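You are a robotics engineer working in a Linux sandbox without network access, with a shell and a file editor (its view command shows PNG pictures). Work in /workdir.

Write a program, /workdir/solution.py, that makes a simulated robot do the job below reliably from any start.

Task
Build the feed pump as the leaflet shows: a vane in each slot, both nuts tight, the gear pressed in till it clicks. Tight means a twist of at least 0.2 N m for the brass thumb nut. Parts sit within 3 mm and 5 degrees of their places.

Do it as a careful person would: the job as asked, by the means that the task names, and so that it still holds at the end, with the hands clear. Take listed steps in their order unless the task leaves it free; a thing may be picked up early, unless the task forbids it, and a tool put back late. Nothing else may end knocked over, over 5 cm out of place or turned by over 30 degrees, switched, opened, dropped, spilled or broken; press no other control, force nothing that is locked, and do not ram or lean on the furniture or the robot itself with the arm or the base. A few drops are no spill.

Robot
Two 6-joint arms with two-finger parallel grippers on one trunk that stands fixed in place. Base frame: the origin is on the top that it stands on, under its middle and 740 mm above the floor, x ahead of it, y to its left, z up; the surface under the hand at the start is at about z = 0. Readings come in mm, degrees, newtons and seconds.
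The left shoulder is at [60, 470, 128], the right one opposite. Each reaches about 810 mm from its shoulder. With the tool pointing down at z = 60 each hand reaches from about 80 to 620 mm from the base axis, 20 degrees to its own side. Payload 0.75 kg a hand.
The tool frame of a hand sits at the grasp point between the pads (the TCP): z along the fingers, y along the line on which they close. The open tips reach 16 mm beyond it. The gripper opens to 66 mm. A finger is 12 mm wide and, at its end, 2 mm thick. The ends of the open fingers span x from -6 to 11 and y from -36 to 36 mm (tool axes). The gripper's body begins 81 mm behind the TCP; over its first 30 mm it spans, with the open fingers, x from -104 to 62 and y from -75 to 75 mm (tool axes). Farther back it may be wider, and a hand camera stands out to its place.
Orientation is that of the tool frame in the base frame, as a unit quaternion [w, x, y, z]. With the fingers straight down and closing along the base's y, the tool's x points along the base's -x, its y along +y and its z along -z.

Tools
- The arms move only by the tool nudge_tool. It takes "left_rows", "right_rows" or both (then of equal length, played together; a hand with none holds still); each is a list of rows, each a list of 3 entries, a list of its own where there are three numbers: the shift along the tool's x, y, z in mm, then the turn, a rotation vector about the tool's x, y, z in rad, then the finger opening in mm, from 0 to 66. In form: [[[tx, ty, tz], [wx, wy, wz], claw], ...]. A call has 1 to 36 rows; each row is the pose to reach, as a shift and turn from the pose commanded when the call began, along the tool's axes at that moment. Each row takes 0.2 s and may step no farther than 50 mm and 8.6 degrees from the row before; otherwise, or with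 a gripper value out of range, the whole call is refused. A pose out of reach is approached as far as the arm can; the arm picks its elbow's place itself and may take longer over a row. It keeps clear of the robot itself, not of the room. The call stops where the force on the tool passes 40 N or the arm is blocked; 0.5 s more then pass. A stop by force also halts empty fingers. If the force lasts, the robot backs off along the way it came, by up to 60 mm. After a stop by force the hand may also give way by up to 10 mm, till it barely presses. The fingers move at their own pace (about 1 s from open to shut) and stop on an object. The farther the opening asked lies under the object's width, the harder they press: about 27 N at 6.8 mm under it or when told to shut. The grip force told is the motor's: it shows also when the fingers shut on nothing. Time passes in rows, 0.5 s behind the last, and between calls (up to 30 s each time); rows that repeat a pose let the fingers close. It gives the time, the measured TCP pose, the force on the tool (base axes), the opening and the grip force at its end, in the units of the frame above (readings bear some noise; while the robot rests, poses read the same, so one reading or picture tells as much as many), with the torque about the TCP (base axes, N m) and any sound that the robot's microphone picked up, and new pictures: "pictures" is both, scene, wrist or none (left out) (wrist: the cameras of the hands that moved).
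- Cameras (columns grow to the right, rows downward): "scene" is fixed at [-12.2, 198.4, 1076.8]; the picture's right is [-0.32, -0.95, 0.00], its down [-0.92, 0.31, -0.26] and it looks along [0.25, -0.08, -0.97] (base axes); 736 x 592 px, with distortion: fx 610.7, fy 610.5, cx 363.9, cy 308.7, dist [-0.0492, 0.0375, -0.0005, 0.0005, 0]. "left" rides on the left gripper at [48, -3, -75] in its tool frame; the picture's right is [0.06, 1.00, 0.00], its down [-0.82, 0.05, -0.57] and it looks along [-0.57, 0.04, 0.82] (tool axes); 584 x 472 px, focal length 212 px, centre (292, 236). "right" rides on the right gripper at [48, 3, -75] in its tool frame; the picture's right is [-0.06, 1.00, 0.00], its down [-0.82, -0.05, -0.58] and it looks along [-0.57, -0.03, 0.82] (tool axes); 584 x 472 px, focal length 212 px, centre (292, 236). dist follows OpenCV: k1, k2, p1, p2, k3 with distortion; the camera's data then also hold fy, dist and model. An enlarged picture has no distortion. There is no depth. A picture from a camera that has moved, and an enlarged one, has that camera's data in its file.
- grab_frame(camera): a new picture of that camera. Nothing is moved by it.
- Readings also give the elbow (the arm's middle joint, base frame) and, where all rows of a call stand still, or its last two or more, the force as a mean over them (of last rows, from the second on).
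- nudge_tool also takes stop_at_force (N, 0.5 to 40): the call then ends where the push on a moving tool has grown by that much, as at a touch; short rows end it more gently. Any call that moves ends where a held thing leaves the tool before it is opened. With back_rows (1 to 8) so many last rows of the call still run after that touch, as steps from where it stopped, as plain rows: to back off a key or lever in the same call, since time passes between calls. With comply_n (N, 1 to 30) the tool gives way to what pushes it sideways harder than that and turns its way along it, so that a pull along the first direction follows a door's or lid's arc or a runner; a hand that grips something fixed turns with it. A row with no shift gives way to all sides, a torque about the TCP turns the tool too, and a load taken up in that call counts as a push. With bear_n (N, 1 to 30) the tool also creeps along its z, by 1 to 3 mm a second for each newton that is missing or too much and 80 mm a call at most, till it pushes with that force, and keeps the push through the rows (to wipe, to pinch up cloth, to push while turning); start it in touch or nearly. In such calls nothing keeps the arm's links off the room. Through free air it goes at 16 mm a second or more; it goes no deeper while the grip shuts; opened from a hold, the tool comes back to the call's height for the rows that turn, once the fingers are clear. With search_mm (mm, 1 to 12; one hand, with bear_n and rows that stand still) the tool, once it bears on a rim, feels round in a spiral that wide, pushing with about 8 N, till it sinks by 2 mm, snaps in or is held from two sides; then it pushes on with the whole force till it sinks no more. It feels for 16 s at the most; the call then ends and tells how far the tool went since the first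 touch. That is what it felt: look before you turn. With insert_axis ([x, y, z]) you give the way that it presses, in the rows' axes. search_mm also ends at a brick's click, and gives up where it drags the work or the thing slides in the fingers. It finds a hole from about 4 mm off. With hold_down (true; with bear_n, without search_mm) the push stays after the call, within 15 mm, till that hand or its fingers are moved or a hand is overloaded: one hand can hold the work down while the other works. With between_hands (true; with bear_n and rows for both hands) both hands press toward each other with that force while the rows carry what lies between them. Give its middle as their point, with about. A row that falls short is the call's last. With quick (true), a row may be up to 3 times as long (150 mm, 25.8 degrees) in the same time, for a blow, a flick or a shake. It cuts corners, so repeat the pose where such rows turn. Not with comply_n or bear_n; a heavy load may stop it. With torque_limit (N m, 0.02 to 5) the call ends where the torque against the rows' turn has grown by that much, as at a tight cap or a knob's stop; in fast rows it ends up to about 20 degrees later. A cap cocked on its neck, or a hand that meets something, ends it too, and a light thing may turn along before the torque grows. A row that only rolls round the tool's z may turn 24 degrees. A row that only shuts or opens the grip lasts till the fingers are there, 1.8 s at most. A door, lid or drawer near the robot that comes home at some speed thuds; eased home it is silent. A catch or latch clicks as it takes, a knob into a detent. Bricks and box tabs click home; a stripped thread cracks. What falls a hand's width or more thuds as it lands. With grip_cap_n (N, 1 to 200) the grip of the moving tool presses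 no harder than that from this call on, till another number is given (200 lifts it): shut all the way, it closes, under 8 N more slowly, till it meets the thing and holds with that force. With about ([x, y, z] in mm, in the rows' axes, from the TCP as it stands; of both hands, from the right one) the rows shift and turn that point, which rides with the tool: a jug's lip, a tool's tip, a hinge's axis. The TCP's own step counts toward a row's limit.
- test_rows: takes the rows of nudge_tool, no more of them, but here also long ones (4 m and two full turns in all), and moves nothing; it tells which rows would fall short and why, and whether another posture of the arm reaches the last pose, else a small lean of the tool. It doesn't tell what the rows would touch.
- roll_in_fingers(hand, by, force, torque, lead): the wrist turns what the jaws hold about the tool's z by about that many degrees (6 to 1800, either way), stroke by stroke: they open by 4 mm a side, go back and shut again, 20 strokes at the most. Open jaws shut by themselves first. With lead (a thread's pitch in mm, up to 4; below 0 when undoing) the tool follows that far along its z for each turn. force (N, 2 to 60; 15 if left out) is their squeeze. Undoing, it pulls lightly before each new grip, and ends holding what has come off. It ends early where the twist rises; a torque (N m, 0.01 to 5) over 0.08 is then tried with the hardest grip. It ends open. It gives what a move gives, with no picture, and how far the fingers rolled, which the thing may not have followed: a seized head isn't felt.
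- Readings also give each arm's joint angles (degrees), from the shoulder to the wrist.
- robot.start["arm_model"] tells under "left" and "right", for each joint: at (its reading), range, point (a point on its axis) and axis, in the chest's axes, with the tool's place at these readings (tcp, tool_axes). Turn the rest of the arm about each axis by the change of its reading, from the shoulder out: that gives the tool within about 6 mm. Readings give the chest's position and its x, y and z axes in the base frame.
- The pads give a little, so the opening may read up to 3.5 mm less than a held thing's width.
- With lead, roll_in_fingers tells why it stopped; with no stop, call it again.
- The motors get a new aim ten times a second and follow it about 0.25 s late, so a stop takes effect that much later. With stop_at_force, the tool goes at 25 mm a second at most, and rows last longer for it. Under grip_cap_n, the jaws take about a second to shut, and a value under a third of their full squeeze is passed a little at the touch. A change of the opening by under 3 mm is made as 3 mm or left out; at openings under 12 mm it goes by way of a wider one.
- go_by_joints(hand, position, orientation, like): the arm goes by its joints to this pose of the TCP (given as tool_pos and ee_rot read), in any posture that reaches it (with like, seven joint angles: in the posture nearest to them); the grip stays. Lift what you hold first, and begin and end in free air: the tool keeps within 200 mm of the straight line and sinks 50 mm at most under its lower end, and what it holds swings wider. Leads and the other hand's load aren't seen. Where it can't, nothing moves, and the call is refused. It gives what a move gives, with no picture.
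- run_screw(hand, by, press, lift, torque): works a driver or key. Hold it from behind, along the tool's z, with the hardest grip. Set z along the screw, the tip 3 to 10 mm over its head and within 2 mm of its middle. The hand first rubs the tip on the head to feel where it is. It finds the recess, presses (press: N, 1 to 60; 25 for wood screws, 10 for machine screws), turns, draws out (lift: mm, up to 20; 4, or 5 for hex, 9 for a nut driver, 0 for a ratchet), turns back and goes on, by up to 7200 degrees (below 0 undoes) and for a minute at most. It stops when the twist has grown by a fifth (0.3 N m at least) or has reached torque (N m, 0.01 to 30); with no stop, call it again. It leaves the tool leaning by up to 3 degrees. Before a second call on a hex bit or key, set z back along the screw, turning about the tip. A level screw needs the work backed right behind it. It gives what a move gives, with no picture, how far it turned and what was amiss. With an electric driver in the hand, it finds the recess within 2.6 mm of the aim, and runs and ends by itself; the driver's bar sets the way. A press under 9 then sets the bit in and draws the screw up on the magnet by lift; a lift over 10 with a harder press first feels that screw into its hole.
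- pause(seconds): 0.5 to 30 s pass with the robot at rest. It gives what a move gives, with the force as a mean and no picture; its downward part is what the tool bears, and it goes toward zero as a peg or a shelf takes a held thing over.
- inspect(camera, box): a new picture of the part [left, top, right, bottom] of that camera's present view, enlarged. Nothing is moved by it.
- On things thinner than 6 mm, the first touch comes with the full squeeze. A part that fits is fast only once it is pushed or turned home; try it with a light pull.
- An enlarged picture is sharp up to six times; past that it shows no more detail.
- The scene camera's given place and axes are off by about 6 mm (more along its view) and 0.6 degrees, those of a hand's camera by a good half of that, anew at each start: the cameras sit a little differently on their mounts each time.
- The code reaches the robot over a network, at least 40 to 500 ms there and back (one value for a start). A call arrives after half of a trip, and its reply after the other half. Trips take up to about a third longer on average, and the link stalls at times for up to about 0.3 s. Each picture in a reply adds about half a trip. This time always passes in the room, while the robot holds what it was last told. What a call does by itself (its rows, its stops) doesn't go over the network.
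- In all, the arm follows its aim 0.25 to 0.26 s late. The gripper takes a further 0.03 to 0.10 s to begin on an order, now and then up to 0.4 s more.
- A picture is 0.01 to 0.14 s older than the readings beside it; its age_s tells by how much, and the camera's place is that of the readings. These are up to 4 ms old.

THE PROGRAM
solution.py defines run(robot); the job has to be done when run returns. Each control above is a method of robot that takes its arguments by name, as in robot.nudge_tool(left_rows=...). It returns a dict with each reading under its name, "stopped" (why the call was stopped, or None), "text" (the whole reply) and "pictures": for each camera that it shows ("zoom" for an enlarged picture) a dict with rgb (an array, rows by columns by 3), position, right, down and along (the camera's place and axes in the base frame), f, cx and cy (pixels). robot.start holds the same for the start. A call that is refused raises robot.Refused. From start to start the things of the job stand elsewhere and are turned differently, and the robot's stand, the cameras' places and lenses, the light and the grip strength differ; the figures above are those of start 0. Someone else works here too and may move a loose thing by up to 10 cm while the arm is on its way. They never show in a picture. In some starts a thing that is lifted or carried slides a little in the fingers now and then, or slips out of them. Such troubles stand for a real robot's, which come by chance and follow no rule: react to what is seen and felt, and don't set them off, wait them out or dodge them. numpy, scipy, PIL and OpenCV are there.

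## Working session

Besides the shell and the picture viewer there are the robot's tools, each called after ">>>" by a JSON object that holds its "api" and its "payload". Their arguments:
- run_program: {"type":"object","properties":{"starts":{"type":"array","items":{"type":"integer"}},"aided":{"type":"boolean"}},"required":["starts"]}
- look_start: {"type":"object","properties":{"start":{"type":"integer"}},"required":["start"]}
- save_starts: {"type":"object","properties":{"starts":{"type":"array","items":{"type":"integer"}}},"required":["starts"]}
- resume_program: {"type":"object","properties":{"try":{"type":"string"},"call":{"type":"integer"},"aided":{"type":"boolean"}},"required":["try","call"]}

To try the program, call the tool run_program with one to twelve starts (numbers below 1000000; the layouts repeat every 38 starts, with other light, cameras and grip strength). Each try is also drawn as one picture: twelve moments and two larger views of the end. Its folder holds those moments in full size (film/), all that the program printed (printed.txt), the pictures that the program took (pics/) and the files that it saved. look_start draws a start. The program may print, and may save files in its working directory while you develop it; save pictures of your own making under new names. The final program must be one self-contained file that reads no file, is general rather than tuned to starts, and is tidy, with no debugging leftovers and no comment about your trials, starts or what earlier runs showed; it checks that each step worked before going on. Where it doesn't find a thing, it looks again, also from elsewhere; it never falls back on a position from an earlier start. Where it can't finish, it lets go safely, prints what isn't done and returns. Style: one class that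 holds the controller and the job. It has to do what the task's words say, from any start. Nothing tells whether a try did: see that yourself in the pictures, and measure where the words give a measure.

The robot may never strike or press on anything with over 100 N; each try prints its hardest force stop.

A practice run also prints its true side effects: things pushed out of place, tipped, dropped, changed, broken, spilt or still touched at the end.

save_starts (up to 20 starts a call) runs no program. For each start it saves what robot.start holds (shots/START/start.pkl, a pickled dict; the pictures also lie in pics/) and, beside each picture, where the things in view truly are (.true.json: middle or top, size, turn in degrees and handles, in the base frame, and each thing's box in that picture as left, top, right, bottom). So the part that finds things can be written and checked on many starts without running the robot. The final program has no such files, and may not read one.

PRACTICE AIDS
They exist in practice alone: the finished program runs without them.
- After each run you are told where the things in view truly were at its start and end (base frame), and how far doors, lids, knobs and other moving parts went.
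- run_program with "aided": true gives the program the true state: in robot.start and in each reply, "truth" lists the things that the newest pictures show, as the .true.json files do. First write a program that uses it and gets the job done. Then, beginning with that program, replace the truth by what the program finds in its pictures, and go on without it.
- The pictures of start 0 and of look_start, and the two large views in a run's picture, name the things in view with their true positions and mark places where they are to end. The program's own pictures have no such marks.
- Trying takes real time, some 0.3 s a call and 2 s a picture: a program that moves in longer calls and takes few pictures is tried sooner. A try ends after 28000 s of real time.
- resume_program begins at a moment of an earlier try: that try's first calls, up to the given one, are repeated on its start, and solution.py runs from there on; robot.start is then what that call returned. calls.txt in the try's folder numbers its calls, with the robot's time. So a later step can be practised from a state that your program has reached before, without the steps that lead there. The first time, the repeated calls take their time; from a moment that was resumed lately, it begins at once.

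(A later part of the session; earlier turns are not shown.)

```bash
cd /workdir; cat > dev/drv.py <<'E'
import pickle,numpy as np,sys
np.set_printoptions(suppress=True,linewidth=220,precision=2)
D=np.pi/180
def load(p):
    f=open(p,'rb'); out=[]
    while True:
        try: out.append(pickle.load(f))
        except EOFError: return out
if __name__=='__main__':
  for r in load(sys.argv[1]):
    if r['hand']!='left' or not (int(sys.argv[2])<=r['n']<=int(sys.argv[3])): continue
    st=np.vstack([r['before'],r['stations']]); want=(st[-1]-st[-2])/D; sense=np.clip(want/.01,-1,1); push=st[-1]+r['lag'][:,0]+sense*r['lag'][:,1]
    print(r['n'],'F' if r['free'] else 'c',(r['held'] or '-')[:2],' | '.join(f"{want[j]:6.2f} {(r['after'][j]-st[-1][j])/D:5.2f} {(push[j]-r['after'][j])/D:5.2f}" for j in range(5)))
E
python dev/drv.py runs/015_start32/drives.pkl 60 142
```

```text
64 F -   0.00  0.22 -0.18 |   0.37  0.75 -0.43 |   1.34  0.32 -0.12 |  -0.00 -0.10  0.00 |  -1.71 -0.14 -0.18
66 F -  -0.17  0.08 -0.13 |   1.07  0.15 -0.56 |   2.46 -0.33  0.21 |   0.07 -0.10  0.08 |  -4.00  0.00 -0.18
68 F -  -0.12  0.01 -0.13 |   1.34 -0.29 -0.25 |   1.96  0.24 -0.05 |   0.15 -0.13  0.18 |  -3.08 -0.15 -0.03
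69 F -   0.00 -0.03  0.03 |   0.00  0.00 -1.04 |   0.25  0.11 -0.13 |   0.12  0.15 -0.00 |  -0.45  0.03 -0.08
70 F -   0.00 -0.01  0.01 |   0.00  0.02 -1.06 |  -0.13 -0.29 -0.51 |  -0.07  0.12 -0.29 |   0.00  0.26 -0.20
71 F -   0.00 -0.00 -0.00 |   0.00 -0.00 -1.04 |   0.26 -0.19  0.10 |  -0.09 -0.04 -0.23 |  -0.23  0.12 -0.18
73 F ro  -0.00  0.01 -0.02 |  -1.21  0.84 -2.61 |  -1.99  0.42 -0.93 |  -0.00 -0.12  0.02 |   3.21  0.09  0.08
75 F ro   0.00  0.24 -0.24 |   1.80 -0.30 -0.16 |   2.58 -0.35  0.17 |  -0.02 -0.24 -0.00 |  -4.40  0.05 -0.24
78 F ro  -0.22 -0.02 -0.11 |   1.25 -0.33  0.17 |   1.44  0.21 -0.05 |   0.15  0.06  0.05 |  -2.10 -0.10 -0.14
80 F ro  -0.06  0.04 -0.15 |   0.24 -0.01  0.11 |   0.00 -0.04 -0.33 |   0.00 -0.04  0.04 |  -0.18  0.04 -0.20
81 c ro   0.01  0.08  0.00 |   0.90 -0.02  0.12 |   0.61  0.09 -0.11 |  -0.01 -0.15  0.07 |  -1.29 -0.09 -0.10
82 c ro  -0.08 -0.00 -0.14 |   0.48  0.12 -0.01 |   0.36 -0.02 -0.01 |   0.14 -0.09  0.16 |  -0.82 -0.07 -0.11
83 c ro   0.00  0.01  0.04 |  -0.06 -0.58 -1.56 |   0.07 -0.00 -0.02 |   0.09 -0.01  0.08 |  -0.04  0.06 -0.25
85 F -   0.00 -0.07  0.06 |  -1.77 -0.94 -1.20 |  -2.60  0.18 -0.90 |   0.02  0.16 -0.09 |   4.38 -0.09  0.19
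91 F -   0.00 -0.02  0.01 |   1.63  0.82 -0.24 |   3.18 -0.23  0.12 |   0.00  0.01 -0.08 |  -4.82  0.07 -0.20
93 F -  -0.14  0.01 -0.15 |   1.75 -0.06 -0.18 |   2.37 -0.01  0.13 |  -0.03 -0.04 -0.12 |  -4.41  0.11 -0.30
95 F -   0.06 -0.04  0.16 |   1.75  0.09 -0.27 |   1.23 -0.02  0.14 |  -0.05 -0.18  0.04 |  -3.04  0.09 -0.39
96 F -   0.00 -0.02  0.02 |   0.00  0.01 -1.11 |  -0.12 -0.19 -0.47 |   0.27 -0.16  0.25 |   0.10  0.11 -0.10
97 F -   0.09  0.05  0.11 |   0.00 -0.01 -1.09 |   0.18  0.02  0.13 |   0.00  0.10 -0.00 |  -0.09 -0.27 -0.11
98 F -  -0.09 -0.07 -0.08 |   0.00 -0.02 -1.08 |   0.00  0.01 -0.19 |   0.00  0.09  0.00 |   0.23 -0.10  0.10
100 F va  -0.00 -0.03  0.05 |  -1.74  0.09 -2.03 |  -1.64  0.31 -0.79 |  -0.00  0.16 -0.10 |   3.38 -0.05  0.12
102 F va   0.00 -0.20  0.22 |   1.89 -0.19 -0.10 |   2.68 -0.20  0.16 |   0.02  0.28 -0.05 |  -4.57  0.02 -0.18
105 F va  -2.71 -0.12  0.03 |   1.68 -0.10 -0.01 |   1.09 -0.05  0.21 |   3.09  0.07 -0.03 |  -1.76  0.15 -0.33
107 F va   0.03 -0.01  0.22 |   0.28 -0.33  0.31 |   0.00  0.04 -0.22 |   0.00 -0.04 -0.06 |  -0.13  0.01 -0.32
108 F va   0.04 -0.02  0.24 |   0.29 -0.24  0.47 |   0.00 -0.04 -0.14 |   0.00 -0.02 -0.07 |  -0.07  0.07 -0.38
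109 F va   0.03 -0.02  0.25 |   0.27 -0.30  0.69 |   0.00  0.03 -0.21 |   0.00 -0.01 -0.08 |   0.00 -0.08 -0.09
110 F va   0.03  0.03  0.21 |   0.31 -0.24  0.85 |   0.00 -0.05 -0.13 |   0.00 -0.02 -0.08 |   0.00 -0.03 -0.14
111 F va  -0.02 -0.02  0.04 |   0.26 -0.12  0.90 |   0.00 -0.13 -0.05 |   0.00  0.04 -0.13 |   0.13  0.01  0.01
112 F va   0.00  0.02  0.11 |   0.00 -0.07 -0.28 |   0.25 -0.18  0.39 |   0.00 -0.02 -0.08 |  -0.17  0.01 -0.38
113 c va  -0.02  0.34 -0.31 |   0.83 -0.89  1.76 |   0.92 -0.31  0.64 |   0.07  0.12 -0.14 |  -1.49  0.48 -0.85
115 F -  -0.00  0.15 -0.02 |  -1.75 -0.72 -0.84 |  -2.66  0.53 -1.05 |  -0.14 -0.31  0.14 |   4.39 -0.24  0.25
120 F -  -0.00  0.31 -0.18 |   0.82  1.18 -0.06 |   3.89  0.33 -0.26 |   0.00 -0.20  0.24 |  -4.70 -0.11 -0.05
122 F -  -0.25  0.28 -0.24 |   0.81  0.40 -0.26 |   2.62 -0.26  0.01 |   0.05 -0.09  0.20 |  -4.14  0.12 -0.18
124 F -  -0.29 -0.07 -0.05 |   0.75  0.24 -0.44 |   1.81 -0.11  0.10 |   0.11  0.31 -0.12 |  -2.90  0.33 -0.50
125 F -   0.00  0.03  0.04 |   0.00 -0.03 -1.19 |  -0.32 -0.36 -0.65 |  -0.13 -0.27  0.16 |   0.17 -0.27  0.25
126 F -   0.00 -0.03  0.10 |   0.00 -0.05 -1.17 |   0.41  0.35 -0.23 |   0.21  0.24 -0.08 |   0.21  0.07  0.17
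127 F -   0.00  0.03  0.04 |   0.00  0.01 -1.23 |  -0.26 -0.27 -0.47 |  -0.16  0.14 -0.25 |  -0.18 -0.30 -0.17
128 F -   0.00  0.05  0.02 |   0.00 -0.03 -1.19 |   0.26 -0.17  0.04 |  -0.20 -0.32  0.10 |   0.32  0.18  0.04
129 F -   0.00  0.14 -0.08 |   0.00  0.04 -1.26 |   0.23  0.16 -0.15 |   0.22 -0.25  0.35 |  -0.25 -0.15 -0.09
130 F -  -0.14  0.05 -0.12 |   0.00 -0.00 -1.22 |  -0.22  0.18 -0.72 |   0.25  0.23  0.09 |   0.23  0.04  0.06
132 F va  -0.00  0.02  0.02 |  -1.21  0.49 -2.55 |  -1.84  0.13 -0.82 |  -0.00  0.01 -0.01 |   3.05 -0.05  0.13
134 F va  -0.00  0.07 -0.02 |   1.81 -0.60  0.10 |   2.62 -0.28  0.07 |  -0.01 -0.09  0.04 |  -4.42  0.17 -0.26
137 F va   0.31  0.23 -0.03 |   2.49  0.08  0.02 |   0.60 -0.10  0.17 |  -0.32 -0.11  0.03 |  -1.47  0.04 -0.29
139 F va  -0.16  0.05 -0.18 |   0.14  0.01  0.02 |   0.00 -0.02 -0.17 |   0.00 -0.03  0.12 |   0.06 -0.01 -0.03
140 c va  -0.16 -0.04 -0.14 |   0.60  0.16 -0.15 |   0.85  0.08  0.06 |   0.16  0.04  0.12 |  -1.55 -0.12 -0.16
141 c va   0.04  0.08 -0.09 |   0.51 -0.13  0.15 |   0.57  0.24 -0.10 |  -0.05 -0.06  0.08 |  -1.21 -0.20 -0.08
```

```bash
cd /workdir; ls; ls src dev runs; cat dev/build.sh; cat dev/edit.py; wc -l src/* dev/*; cat src/a_geometry.py
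```

```text
__pycache__
dev
mos.py
pics
pump.py
runs
shots
show_layouts.py
solution.py
src
start0
dev:
__pycache__
arm0.py
build.sh
bundle.py
calfit.py
dbg.py
drv.py
edit.py
fit0.py
kin.py
mod0.py
replay.py
shapes.py
util.py

runs:
002_start1
004_start1
005_start1
006_start17
007_start1
008_start1
008_start39
009_start1
010_start1
010_start11
010_start30
010_start37
011_start1
011_start39
012_start1
013_start1
013_start21
013_start29
013_start32
014_start1
014_start32
015_start1
015_start32

src:
a_geometry.py
b_vision.py
c_arm.py
#!/bin/bash
cd /workdir; cat src/[a-z]_*.py > pump.py
def sub(p,pairs):
    p='/workdir/'+p; s=open(p).read()
    for a,b in pairs:
        if isinstance(a,tuple):
            i=s.index(a[0]); a=s[i:s.index(a[1],i) if a[1] else None]
        assert a in s,a
        s=s.replace(a,b)
    open(p,'w').write(s)
    207 src/a_geometry.py
    151 src/b_vision.py
    392 src/c_arm.py
      0 dev/__pycache__
     29 dev/arm0.py
      2 dev/build.sh
     42 dev/bundle.py
     37 dev/calfit.py
     82 dev/dbg.py
     13 dev/drv.py
      8 dev/edit.py
    100 dev/fit0.py
     25 dev/kin.py
     21 dev/mod0.py
     16 dev/replay.py
     27 dev/shapes.py
     25 dev/util.py
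   1177 total
"""Builds the feed pump. Lengths are in mm, angles in rad, poses are 4 x 4 matrices."""
from itertools import combinations
from types import SimpleNamespace as Record

import cv2
import numpy as np

DEG = np.pi / 180
HANDS = ('left', 'right')
JOINTS = [0, 1, 3, 4, 5, 6]


# ---------------------------------------------------------------- poses

def rotation(vector):
    return cv2.Rodrigues(np.asarray(vector, float))[0]


def rotation_vector(R):
    return cv2.Rodrigues(np.ascontiguousarray(R))[0].ravel()


def pose(position=(0, 0, 0), R=np.eye(3)):
    T = np.eye(4)
    T[:3, :3], T[:3, 3] = R, position
    return T


def upright(x=0, y=0, z=0, yaw=0):
    return pose((x, y, z), rotation((0, 0, yaw)))


def inverse(T):
    return pose(-T[:3, :3].T @ T[:3, 3], T[:3, :3].T)


def carry(T, points):
    return np.asarray(points, float) @ T[:3, :3].T + T[:3, 3]


def difference(A, B):
    """The shift and the turn, in base axes, that lead from pose A to pose B."""
    return np.r_[B[:3, 3] - A[:3, 3], rotation_vector(B[:3, :3] @ A[:3, :3].T)]


def displaced(T, step):
    return pose(T[:3, 3] + step[:3], rotation(step[3:]) @ T[:3, :3])


def raised(T, height):
    return upright(z=height) @ T


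def heading(T):
    return np.arctan2(T[1, 0], T[0, 0])


def wrapped(angle, period=2 * np.pi):
    return (angle + period / 2) % period - period / 2


def lever(arm):
    """Maps a shift and turn of one point to those of a point that lies `arm` further on."""
    L = np.eye(6)
    L[:3, 3:] = np.cross(np.eye(3), arm).T
    return L


def from_quaternion(quaternion):
    w, v = quaternion[0], np.array(quaternion[1:], float)
    size = np.linalg.norm(v)
    return rotation(v / max(size, 1e-9) * 2 * np.arctan2(size, w))


def to_quaternion(R):
    v = rotation_vector(R)
    angle = np.linalg.norm(v)
    return [float(c) for c in np.r_[np.cos(angle / 2), v / max(angle, 1e-9) * np.sin(angle / 2)]]


def tool_down(position, yaw, lean=0):
    """Fingers down and the camera's side toward `yaw`; a positive lean lowers that side."""
    return pose(position, rotation((0, 0, yaw)) @ rotation((0, lean, 0)) @ np.diag([1., -1, -1]))


# ---------------------------------------------------------------- shapes of the parts

def line(a, b, step=1.5):
    """Edge samples as rows of point and direction."""
    a, b = np.array(a, float), np.array(b, float)
    length = np.linalg.norm(b - a)
    along = np.linspace(.6, length - .6, max(2, int(length / step)))[:, None]
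    return np.c_[a + along * (b - a) / length, np.tile((b - a) / length, (len(along), 1))]


def ring(x, y, z, radius, step=1.):
    a = np.linspace(0, 2 * np.pi, max(12, int(2 * np.pi * radius / step)), endpoint=False)
    return np.c_[x + radius * np.cos(a), y + radius * np.sin(a), 0 * a + z, -np.sin(a), np.cos(a), 0 * a]


def loop(corners, z, step=1.5):
    return np.vstack([line([*a, z], [*b, z], step) for a, b in zip(corners, np.roll(corners, -1, 0))])


def oblong(a, b, chamfer=0):
    quarter = [(a, b - chamfer), (a - chamfer, b)] if chamfer else [(a, b)]
    half = quarter + [(-x, y) for x, y in quarter[::-1]]
    return np.array(half + [(-x, -y) for x, y in half], float)


def disc(x, y, radius):
    return ring(x, y, 0, radius, radius / 3.2)[:, :2]


def prism(corners, low, high):
    """A convex solid as rows of outward normal and offset."""
    side = np.roll(corners, -1, 0) - corners
    n = np.c_[side[:, 1], -side[:, 0]] / np.linalg.norm(side, axis=1)[:, None]
    return np.vstack([np.c_[n, 0 * n[:, 0], (n * corners).sum(1)], [0, 0, 1, high], [0, 0, -1, -low]])


def shape(top, edges, solids, rods=(), holes=(), period=2 * np.pi):
    """`rods` are upright cylinders (x, y, radius, low, high), `holes` run right through at (x, radius)."""
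    return Record(top=top, edges=np.vstack(edges), solids=solids, rods=rods, holes=holes, period=period)


def bore(x, top, radius, chamfer=.8, step=1.):
    return np.vstack([ring(x, 0, top, radius + chamfer, step), ring(x, 0, top - chamfer, radius, step)])


def plate_shape(top, centre_hole, marks=(), period=2 * np.pi):
    outline, holes = oblong(48, 28, 9), [(-STUD_X, 4.45), (STUD_X, 4.45), centre_hole]
    edges = [loop(outline, top), loop(outline, 0), *marks] + [bore(x, top, r, step=.8 + r / 20) for x, r in holes]
    return shape(top, edges, [prism(outline, 0, top - .8)], holes=holes, period=period)


def block_shape():
    outline, studs = oblong(62, 36, 7), [(x, 0, 4, 63, 80) for x in (-STUD_X, STUD_X)]
    edges = [loop(outline, 31, 2), loop(outline, 0, 2), ring(BORE_X, 0, 31, 7.5)]
    edges += [ring(x, 0, z, radius, .6) for x in (-STUD_X, STUD_X) for z, radius in ((STUD_TOP, 2.8), (80.8, 4))]
    solids = [prism(outline, 0, 31)] + [prism(disc(x, 0, 4), 31, 80.8) for x in (-STUD_X, STUD_X)]
    return shape(31, edges, solids + [prism(oblong(82, 8), 7, 23)], studs)


def rotor_shape():
    rim = ring(0, 0, 39, 20.7)
    edges = [bore(0, 39, 5.3, .9), rim[np.abs(rim[:, :2]).min(1) > 4]]
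    slot = [(20.5, 3.27, 39), (8.05, 3.27, 39), (8.05, -3.27, 39), (20.5, -3.27, 39)]
    for quarter in range(4):
        corners = carry(upright(yaw=quarter * np.pi / 2), slot)
        edges += [line(a, b, 1) for a, b in zip(corners, corners[1:])]
    solids = [prism(disc(0, 0, 21), 20, 38), prism(disc(0, 0, 7), 0, 20)]
    return shape(39, edges, solids, [(0, 0, 21, 21, 38), (0, 0, 7, 1, 19)], period=np.pi / 2)


def box_shape(a, b, top, step=1.5):
    outline = oblong(a, b)
    edges = [loop(outline, top, step), loop(outline, 0, step)] + [line([*c, 0], [*c, top], step) for c in outline]
    return shape(top, edges, [prism(outline, 0, top)], period=np.pi)


STUD_X, STUD_TOP, BORE_X = 37, 82, -3
SHAPES = {
    'block': block_shape(),
    'plate': plate_shape(5, (BORE_X, 7.4), [ring(BORE_X, y, 5, 1.8) for y in (-17, 17)]),
    'liner': plate_shape(20, (0, 24.8), period=np.pi),
    'cover': plate_shape(10, (BORE_X, 5.6)),
    'rotor': rotor_shape(),
    'vane': box_shape(5.85, 2.35, 18.9, .7),
    'nut': shape(15, [ring(0, 0, 15, 12.1), bore(0, 15, 3.95, 1, .7)], [prism(disc(0, 0, 13), 5, 14)], period=0),
    'gear': shape(41, [ring(0, 0, 41, 16.9), ring(0, 0, 41, 11.8)], [prism(disc(0, 0, 17.5), 30, 41)], period=0),
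}


def flanks(rods, eye):
    """The outlines of upright cylinders as seen from `eye`."""
    edges = []
    for x, y, radius, low, high in rods:
        away = eye[:2] - (x, y)
        distance = np.linalg.norm(away)
        for side in (-1, 1) if distance > 1.5 * radius else ():
            a = np.arctan2(away[1], away[0]) + side * np.arccos(radius / distance)
            foot = (x + radius * np.cos(a), y + radius * np.sin(a))
            edges.append(line([*foot, low], [*foot, high]))
    return edges


def concealed(points, eye, form, margin=0.):
    """Which points the shape, widened by `margin`, hides from `eye`; all in the shape's frame."""
    behind, rays = np.zeros(len(points), bool), eye - points
    for faces in form.solids:
        room = faces[:, 3] + margin * (faces[:, 2] == 0) - .02 - points @ faces[:, :3].T
        rate = rays @ faces[:, :3].T
        hit = room / np.where(np.abs(rate) < 1e-9, 1e-9, rate)
        behind |= np.where(rate < 0, hit, 0).max(1) < np.where(rate >= 0, hit, 1).min(1)
    for x, radius in form.holes:
        mouths = [points + rays * np.maximum((z - points[:, 2:]) / rays[:, 2:], 0) for z in (0, form.top - .8)]
        behind &= np.max([np.hypot(m[:, 0] - x, m[:, 1]) for m in mouths], axis=0) > radius - .1 - margin / 2
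    return behind


def finger_corners(opening, side):
    """One finger's outline for its camera: outer edge, tip, inner edge (tool frame)."""
    corners = np.array([(12.5, 10.9, -4.6), (8.4, 1.8, 15.9), (8.4, 0, 15.9), (-1.5, 0, 16), (-16.3, 4.1, -24.6)])
    return (corners + (0, opening / 2, 0)) * (1, side, 1)

wc: dev/__pycache__: Is a directory
```

```bash
cd /workdir; cat src/b_vision.py
```

```text
# ---------------------------------------------------------------- pictures

def make_view(picture, camera=None):
    """A picture with the camera's pose and the masks that the fits need."""
    if camera is None:
        u, _, vt = np.linalg.svd(np.array([picture['right'], picture['down'], picture['along']]).T)
        camera = pose(picture['position'], u @ vt)
    rgb = np.asarray(picture['rgb'])
    tone = cv2.GaussianBlur(np.sqrt(rgb.astype(np.float32) + 8), (0, 0), .9)
    tone = 1.5 * tone - .75 * tone.mean(2, keepdims=True)
    return Record(rgb=rgb, tone=tone, camera=camera, f=picture['f'], free=np.ones(rgb.shape[:2], np.uint8),
                  centre=np.array([picture['cx'], picture['cy']]) - .5, occluders=[])


def project(view, points):
    """Pixels and depths of points given in the base frame."""
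    local = carry(inverse(view.camera), points)
    depth = np.maximum(local[..., 2], 1)
    return view.f * local[..., :2] / depth[..., None] + view.centre, depth


def sample(image, pixels):
    pixels = np.asarray(pixels, np.float32)
    return cv2.remap(image, pixels[..., 0], pixels[..., 1], cv2.INTER_LINEAR)


def in_sight(view, points):
    pixels, depth = project(view, points)
    inside = ((pixels > 5) & (pixels < np.array(view.free.shape[::-1]) - 6)).all(1) & (depth > 10)
    inside &= view.free[tuple(np.where(inside, np.rint(pixels).T, 0).astype(int)[::-1])] > 0
    for T, form in view.occluders:
        back = inverse(T)
        inside &= ~concealed(carry(back, points), carry(back, view.camera[:3, 3]), form, .8)
    return inside


def edge_peaks(view, pixels, normals, reach):
    """Offsets and strengths of the edges that cross each sample's normal."""
    steps = np.arange(-int(reach) - 2, int(reach) + 3.)
    tangents = normals[:, ::-1] * (-1, 1)
    across = pixels[:, None] + steps[:, None] * normals[:, None]
    profile = sum(sample(view.tone, across + shift * tangents[:, None]) for shift in (-3, -1.5, 0, 1.5, 3)) / 5
    slope = np.linalg.norm(profile[:, 2:] - profile[:, :-2], axis=2) / 2
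    before, here, after = slope[:, :-2], slope[:, 1:-1], slope[:, 2:]
    peak = (here > before) & (here >= after) & (here > np.clip(2.5 * np.median(slope), .03, .12))
    offsets = steps[2:-2] + np.where(peak, .5 * (before - after) / np.minimum(before - 2 * here + after, -1e-9), 0)
    return offsets, np.where(peak, np.sqrt(np.minimum(here, .3)), 0)


def fit_shape(view, form, start, spread, reaches, nudge=np.zeros(6)):
    """Pulls a shape's edges onto those of the picture, searching `reaches` mm to each side.

    `spread` is the covariance of the start pose. The score is the share of edges that were found.
    """
    T, prior = displaced(start, nudge), np.linalg.inv(spread)
    for reach in reaches:
        eye = carry(inverse(T), view.camera[:3, 3])
        edges = np.vstack([form.edges] + flanks(form.rods, eye))
        edges = edges[~concealed(edges[:, :3], eye, form)]
        wanted = len(edges)
        edges = edges[in_sight(view, carry(T, edges[:, :3]))]
        if len(edges) < 12:
            return Record(pose=start, spread=spread, score=0, seen=0)
        points = edges[:, :3]
        pixels, depth = project(view, carry(T, points))
        tangents = project(view, carry(T, points + .1 * edges[:, 3:]))[0] - pixels
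        normals = tangents[:, ::-1] * (-1, 1) / (np.linalg.norm(tangents, axis=1)[:, None] + 1e-9)
        scale = view.f / np.median(depth)
        reach = max(3, reach * scale)
        offsets, strengths = edge_peaks(view, pixels, normals, reach)
        for turn in range(8):
            placed = carry(T, points)
            now, depth = project(view, placed)
            gaps = offsets - ((now - pixels) * normals).sum(1)[:, None]
            width = max(.8, .15 * scale, .6 * reach * .75 ** turn)
            votes = strengths * np.exp(-.5 * (gaps / width) ** 2)
            gap, vote = gaps[np.arange(len(gaps)), votes.argmax(1)], votes.max(1)
            pull = np.c_[view.f * normals, -((now - view.centre) * normals).sum(1)] / depth[:, None]
            pull = pull @ view.camera[:3, :3].T
            slopes = np.c_[pull, np.cross(placed - T[:3, 3], pull)]
            weighted = slopes.T * vote / (vote + .1) / (2 * width) ** 2
            information = weighted @ slopes + prior
            T = displaced(T, np.linalg.solve(information, weighted @ gap + prior @ difference(T, start)))
    found = np.exp(-.5 * (gap / width) ** 2) * vote / (vote + .03)
    return Record(pose=T, spread=np.linalg.inv(information), score=found.mean(), seen=len(points) / wanted,
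                  pixels=now, found=found)


def best_fit(view, form, starts, spread, reaches):
    """The best of several fits: from each start, then from poses scattered round the leader."""
    def merit(fit):
        return fit.score * fit.seen ** .5
    best = max((fit_shape(view, form, start, spread, reaches) for start in starts), key=merit)
    if best.score > .3:
        for step in np.random.default_rng(0).multivariate_normal(np.zeros(6), 25 * best.spread, 4):
            best = max(best, fit_shape(view, form, best.pose, spread, (1, .6), step), key=merit)
    return best


def plan_view(view, centre, half, z, cell):
    """The picture as a map of the level plane at height z; rows run along y, columns along x."""
    xs, ys = (centre[i] + np.arange(-half[i], half[i] + cell / 2, cell) for i in (0, 1))
    grid = np.dstack(np.meshgrid(xs, ys) + (np.full((len(ys), len(xs)), float(z)),))
    pixels, depth = project(view, grid)
    pixels[depth <= 1] = -9
    valid = sample(view.free, pixels) > 0
    if view.occluders:
        valid[valid] = in_sight(view, grid[valid])
    shrink = cell * view.f / np.median(depth[valid]) if valid.any() else 1
    tone = cv2.GaussianBlur(view.tone, (0, 0), .35 * shrink) if shrink > 2.5 else view.tone
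    valid = cv2.erode(valid.astype(np.uint8), np.ones((5, 5), np.uint8)) > 0
    return Record(tone=sample(tone, pixels), valid=valid, places=grid[..., :2], cell=cell)


def edge_maps(plan, directions=12):
    """For each direction of an edge's normal, how clearly such an edge lies at each cell."""
    gx, gy = (cv2.Sobel(plan.tone, cv2.CV_32F, *order, scale=1 / 8) for order in ((1, 0), (0, 1)))
    xx, xy, yy = (gx * gx).sum(2), (gx * gy).sum(2), (gy * gy).sum(2)
    slopes = [np.sqrt(np.abs(xx * np.cos(a) ** 2 + xy * np.sin(2 * a) + yy * np.sin(a) ** 2)).astype(np.float32)
              for a in np.arange(directions) * np.pi / directions]
    maps = []
    for k, slope in enumerate(slopes):
        clear = np.maximum(slope - 1.5 * slopes[k - directions // 2], 0) / (slope + .25) * plan.valid
        maps.append(cv2.GaussianBlur(cv2.dilate(clear, np.ones((2, 2), np.uint8), anchor=(0, 0)), (0, 0), .7))
    return maps


def match_outline(plan, maps, form, yaws, count, allowed=True):
    """The best places of a shape's top face on a map, as (score, x, y, yaw)."""
    edges = form.edges[(np.abs(form.edges[:, 2] - form.top) < .8) & (np.abs(form.edges[:, 5]) < .5)]
    edges = edges[::1 + len(edges) // 120]
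    rim = int(np.linalg.norm(edges[:, :2], axis=1).max() / plan.cell) + 2
    maps = [np.pad(m, rim) for m in maps]
    rows, columns = plan.valid.shape
    best, best_yaw = np.zeros((2, rows, columns), np.float32)
    for yaw in yaws:
        cells = np.floor(carry(upright(yaw=yaw), edges[:, :3])[:, :2] / plan.cell).astype(int) + rim
        normals = np.arctan2(edges[:, 4], edges[:, 3]) + yaw + np.pi / 2
        total = np.zeros_like(best)
        for (u, v), k in zip(cells, np.rint(normals / np.pi * len(maps)).astype(int) % len(maps)):
            total += maps[k][v:v + rows, u:u + columns]
        best_yaw[total > best] = yaw
        best = np.maximum(best, total)
    places, best = [], best * allowed
    for _ in range(count):
        v, u = np.unravel_index(best.argmax(), best.shape)
        places.append((best[v, u] / len(edges), *plan.places[v, u], best_yaw[v, u]))
        cv2.circle(best, (int(u), int(v)), max(2, rim // 3), 0, -1)
    return places
```

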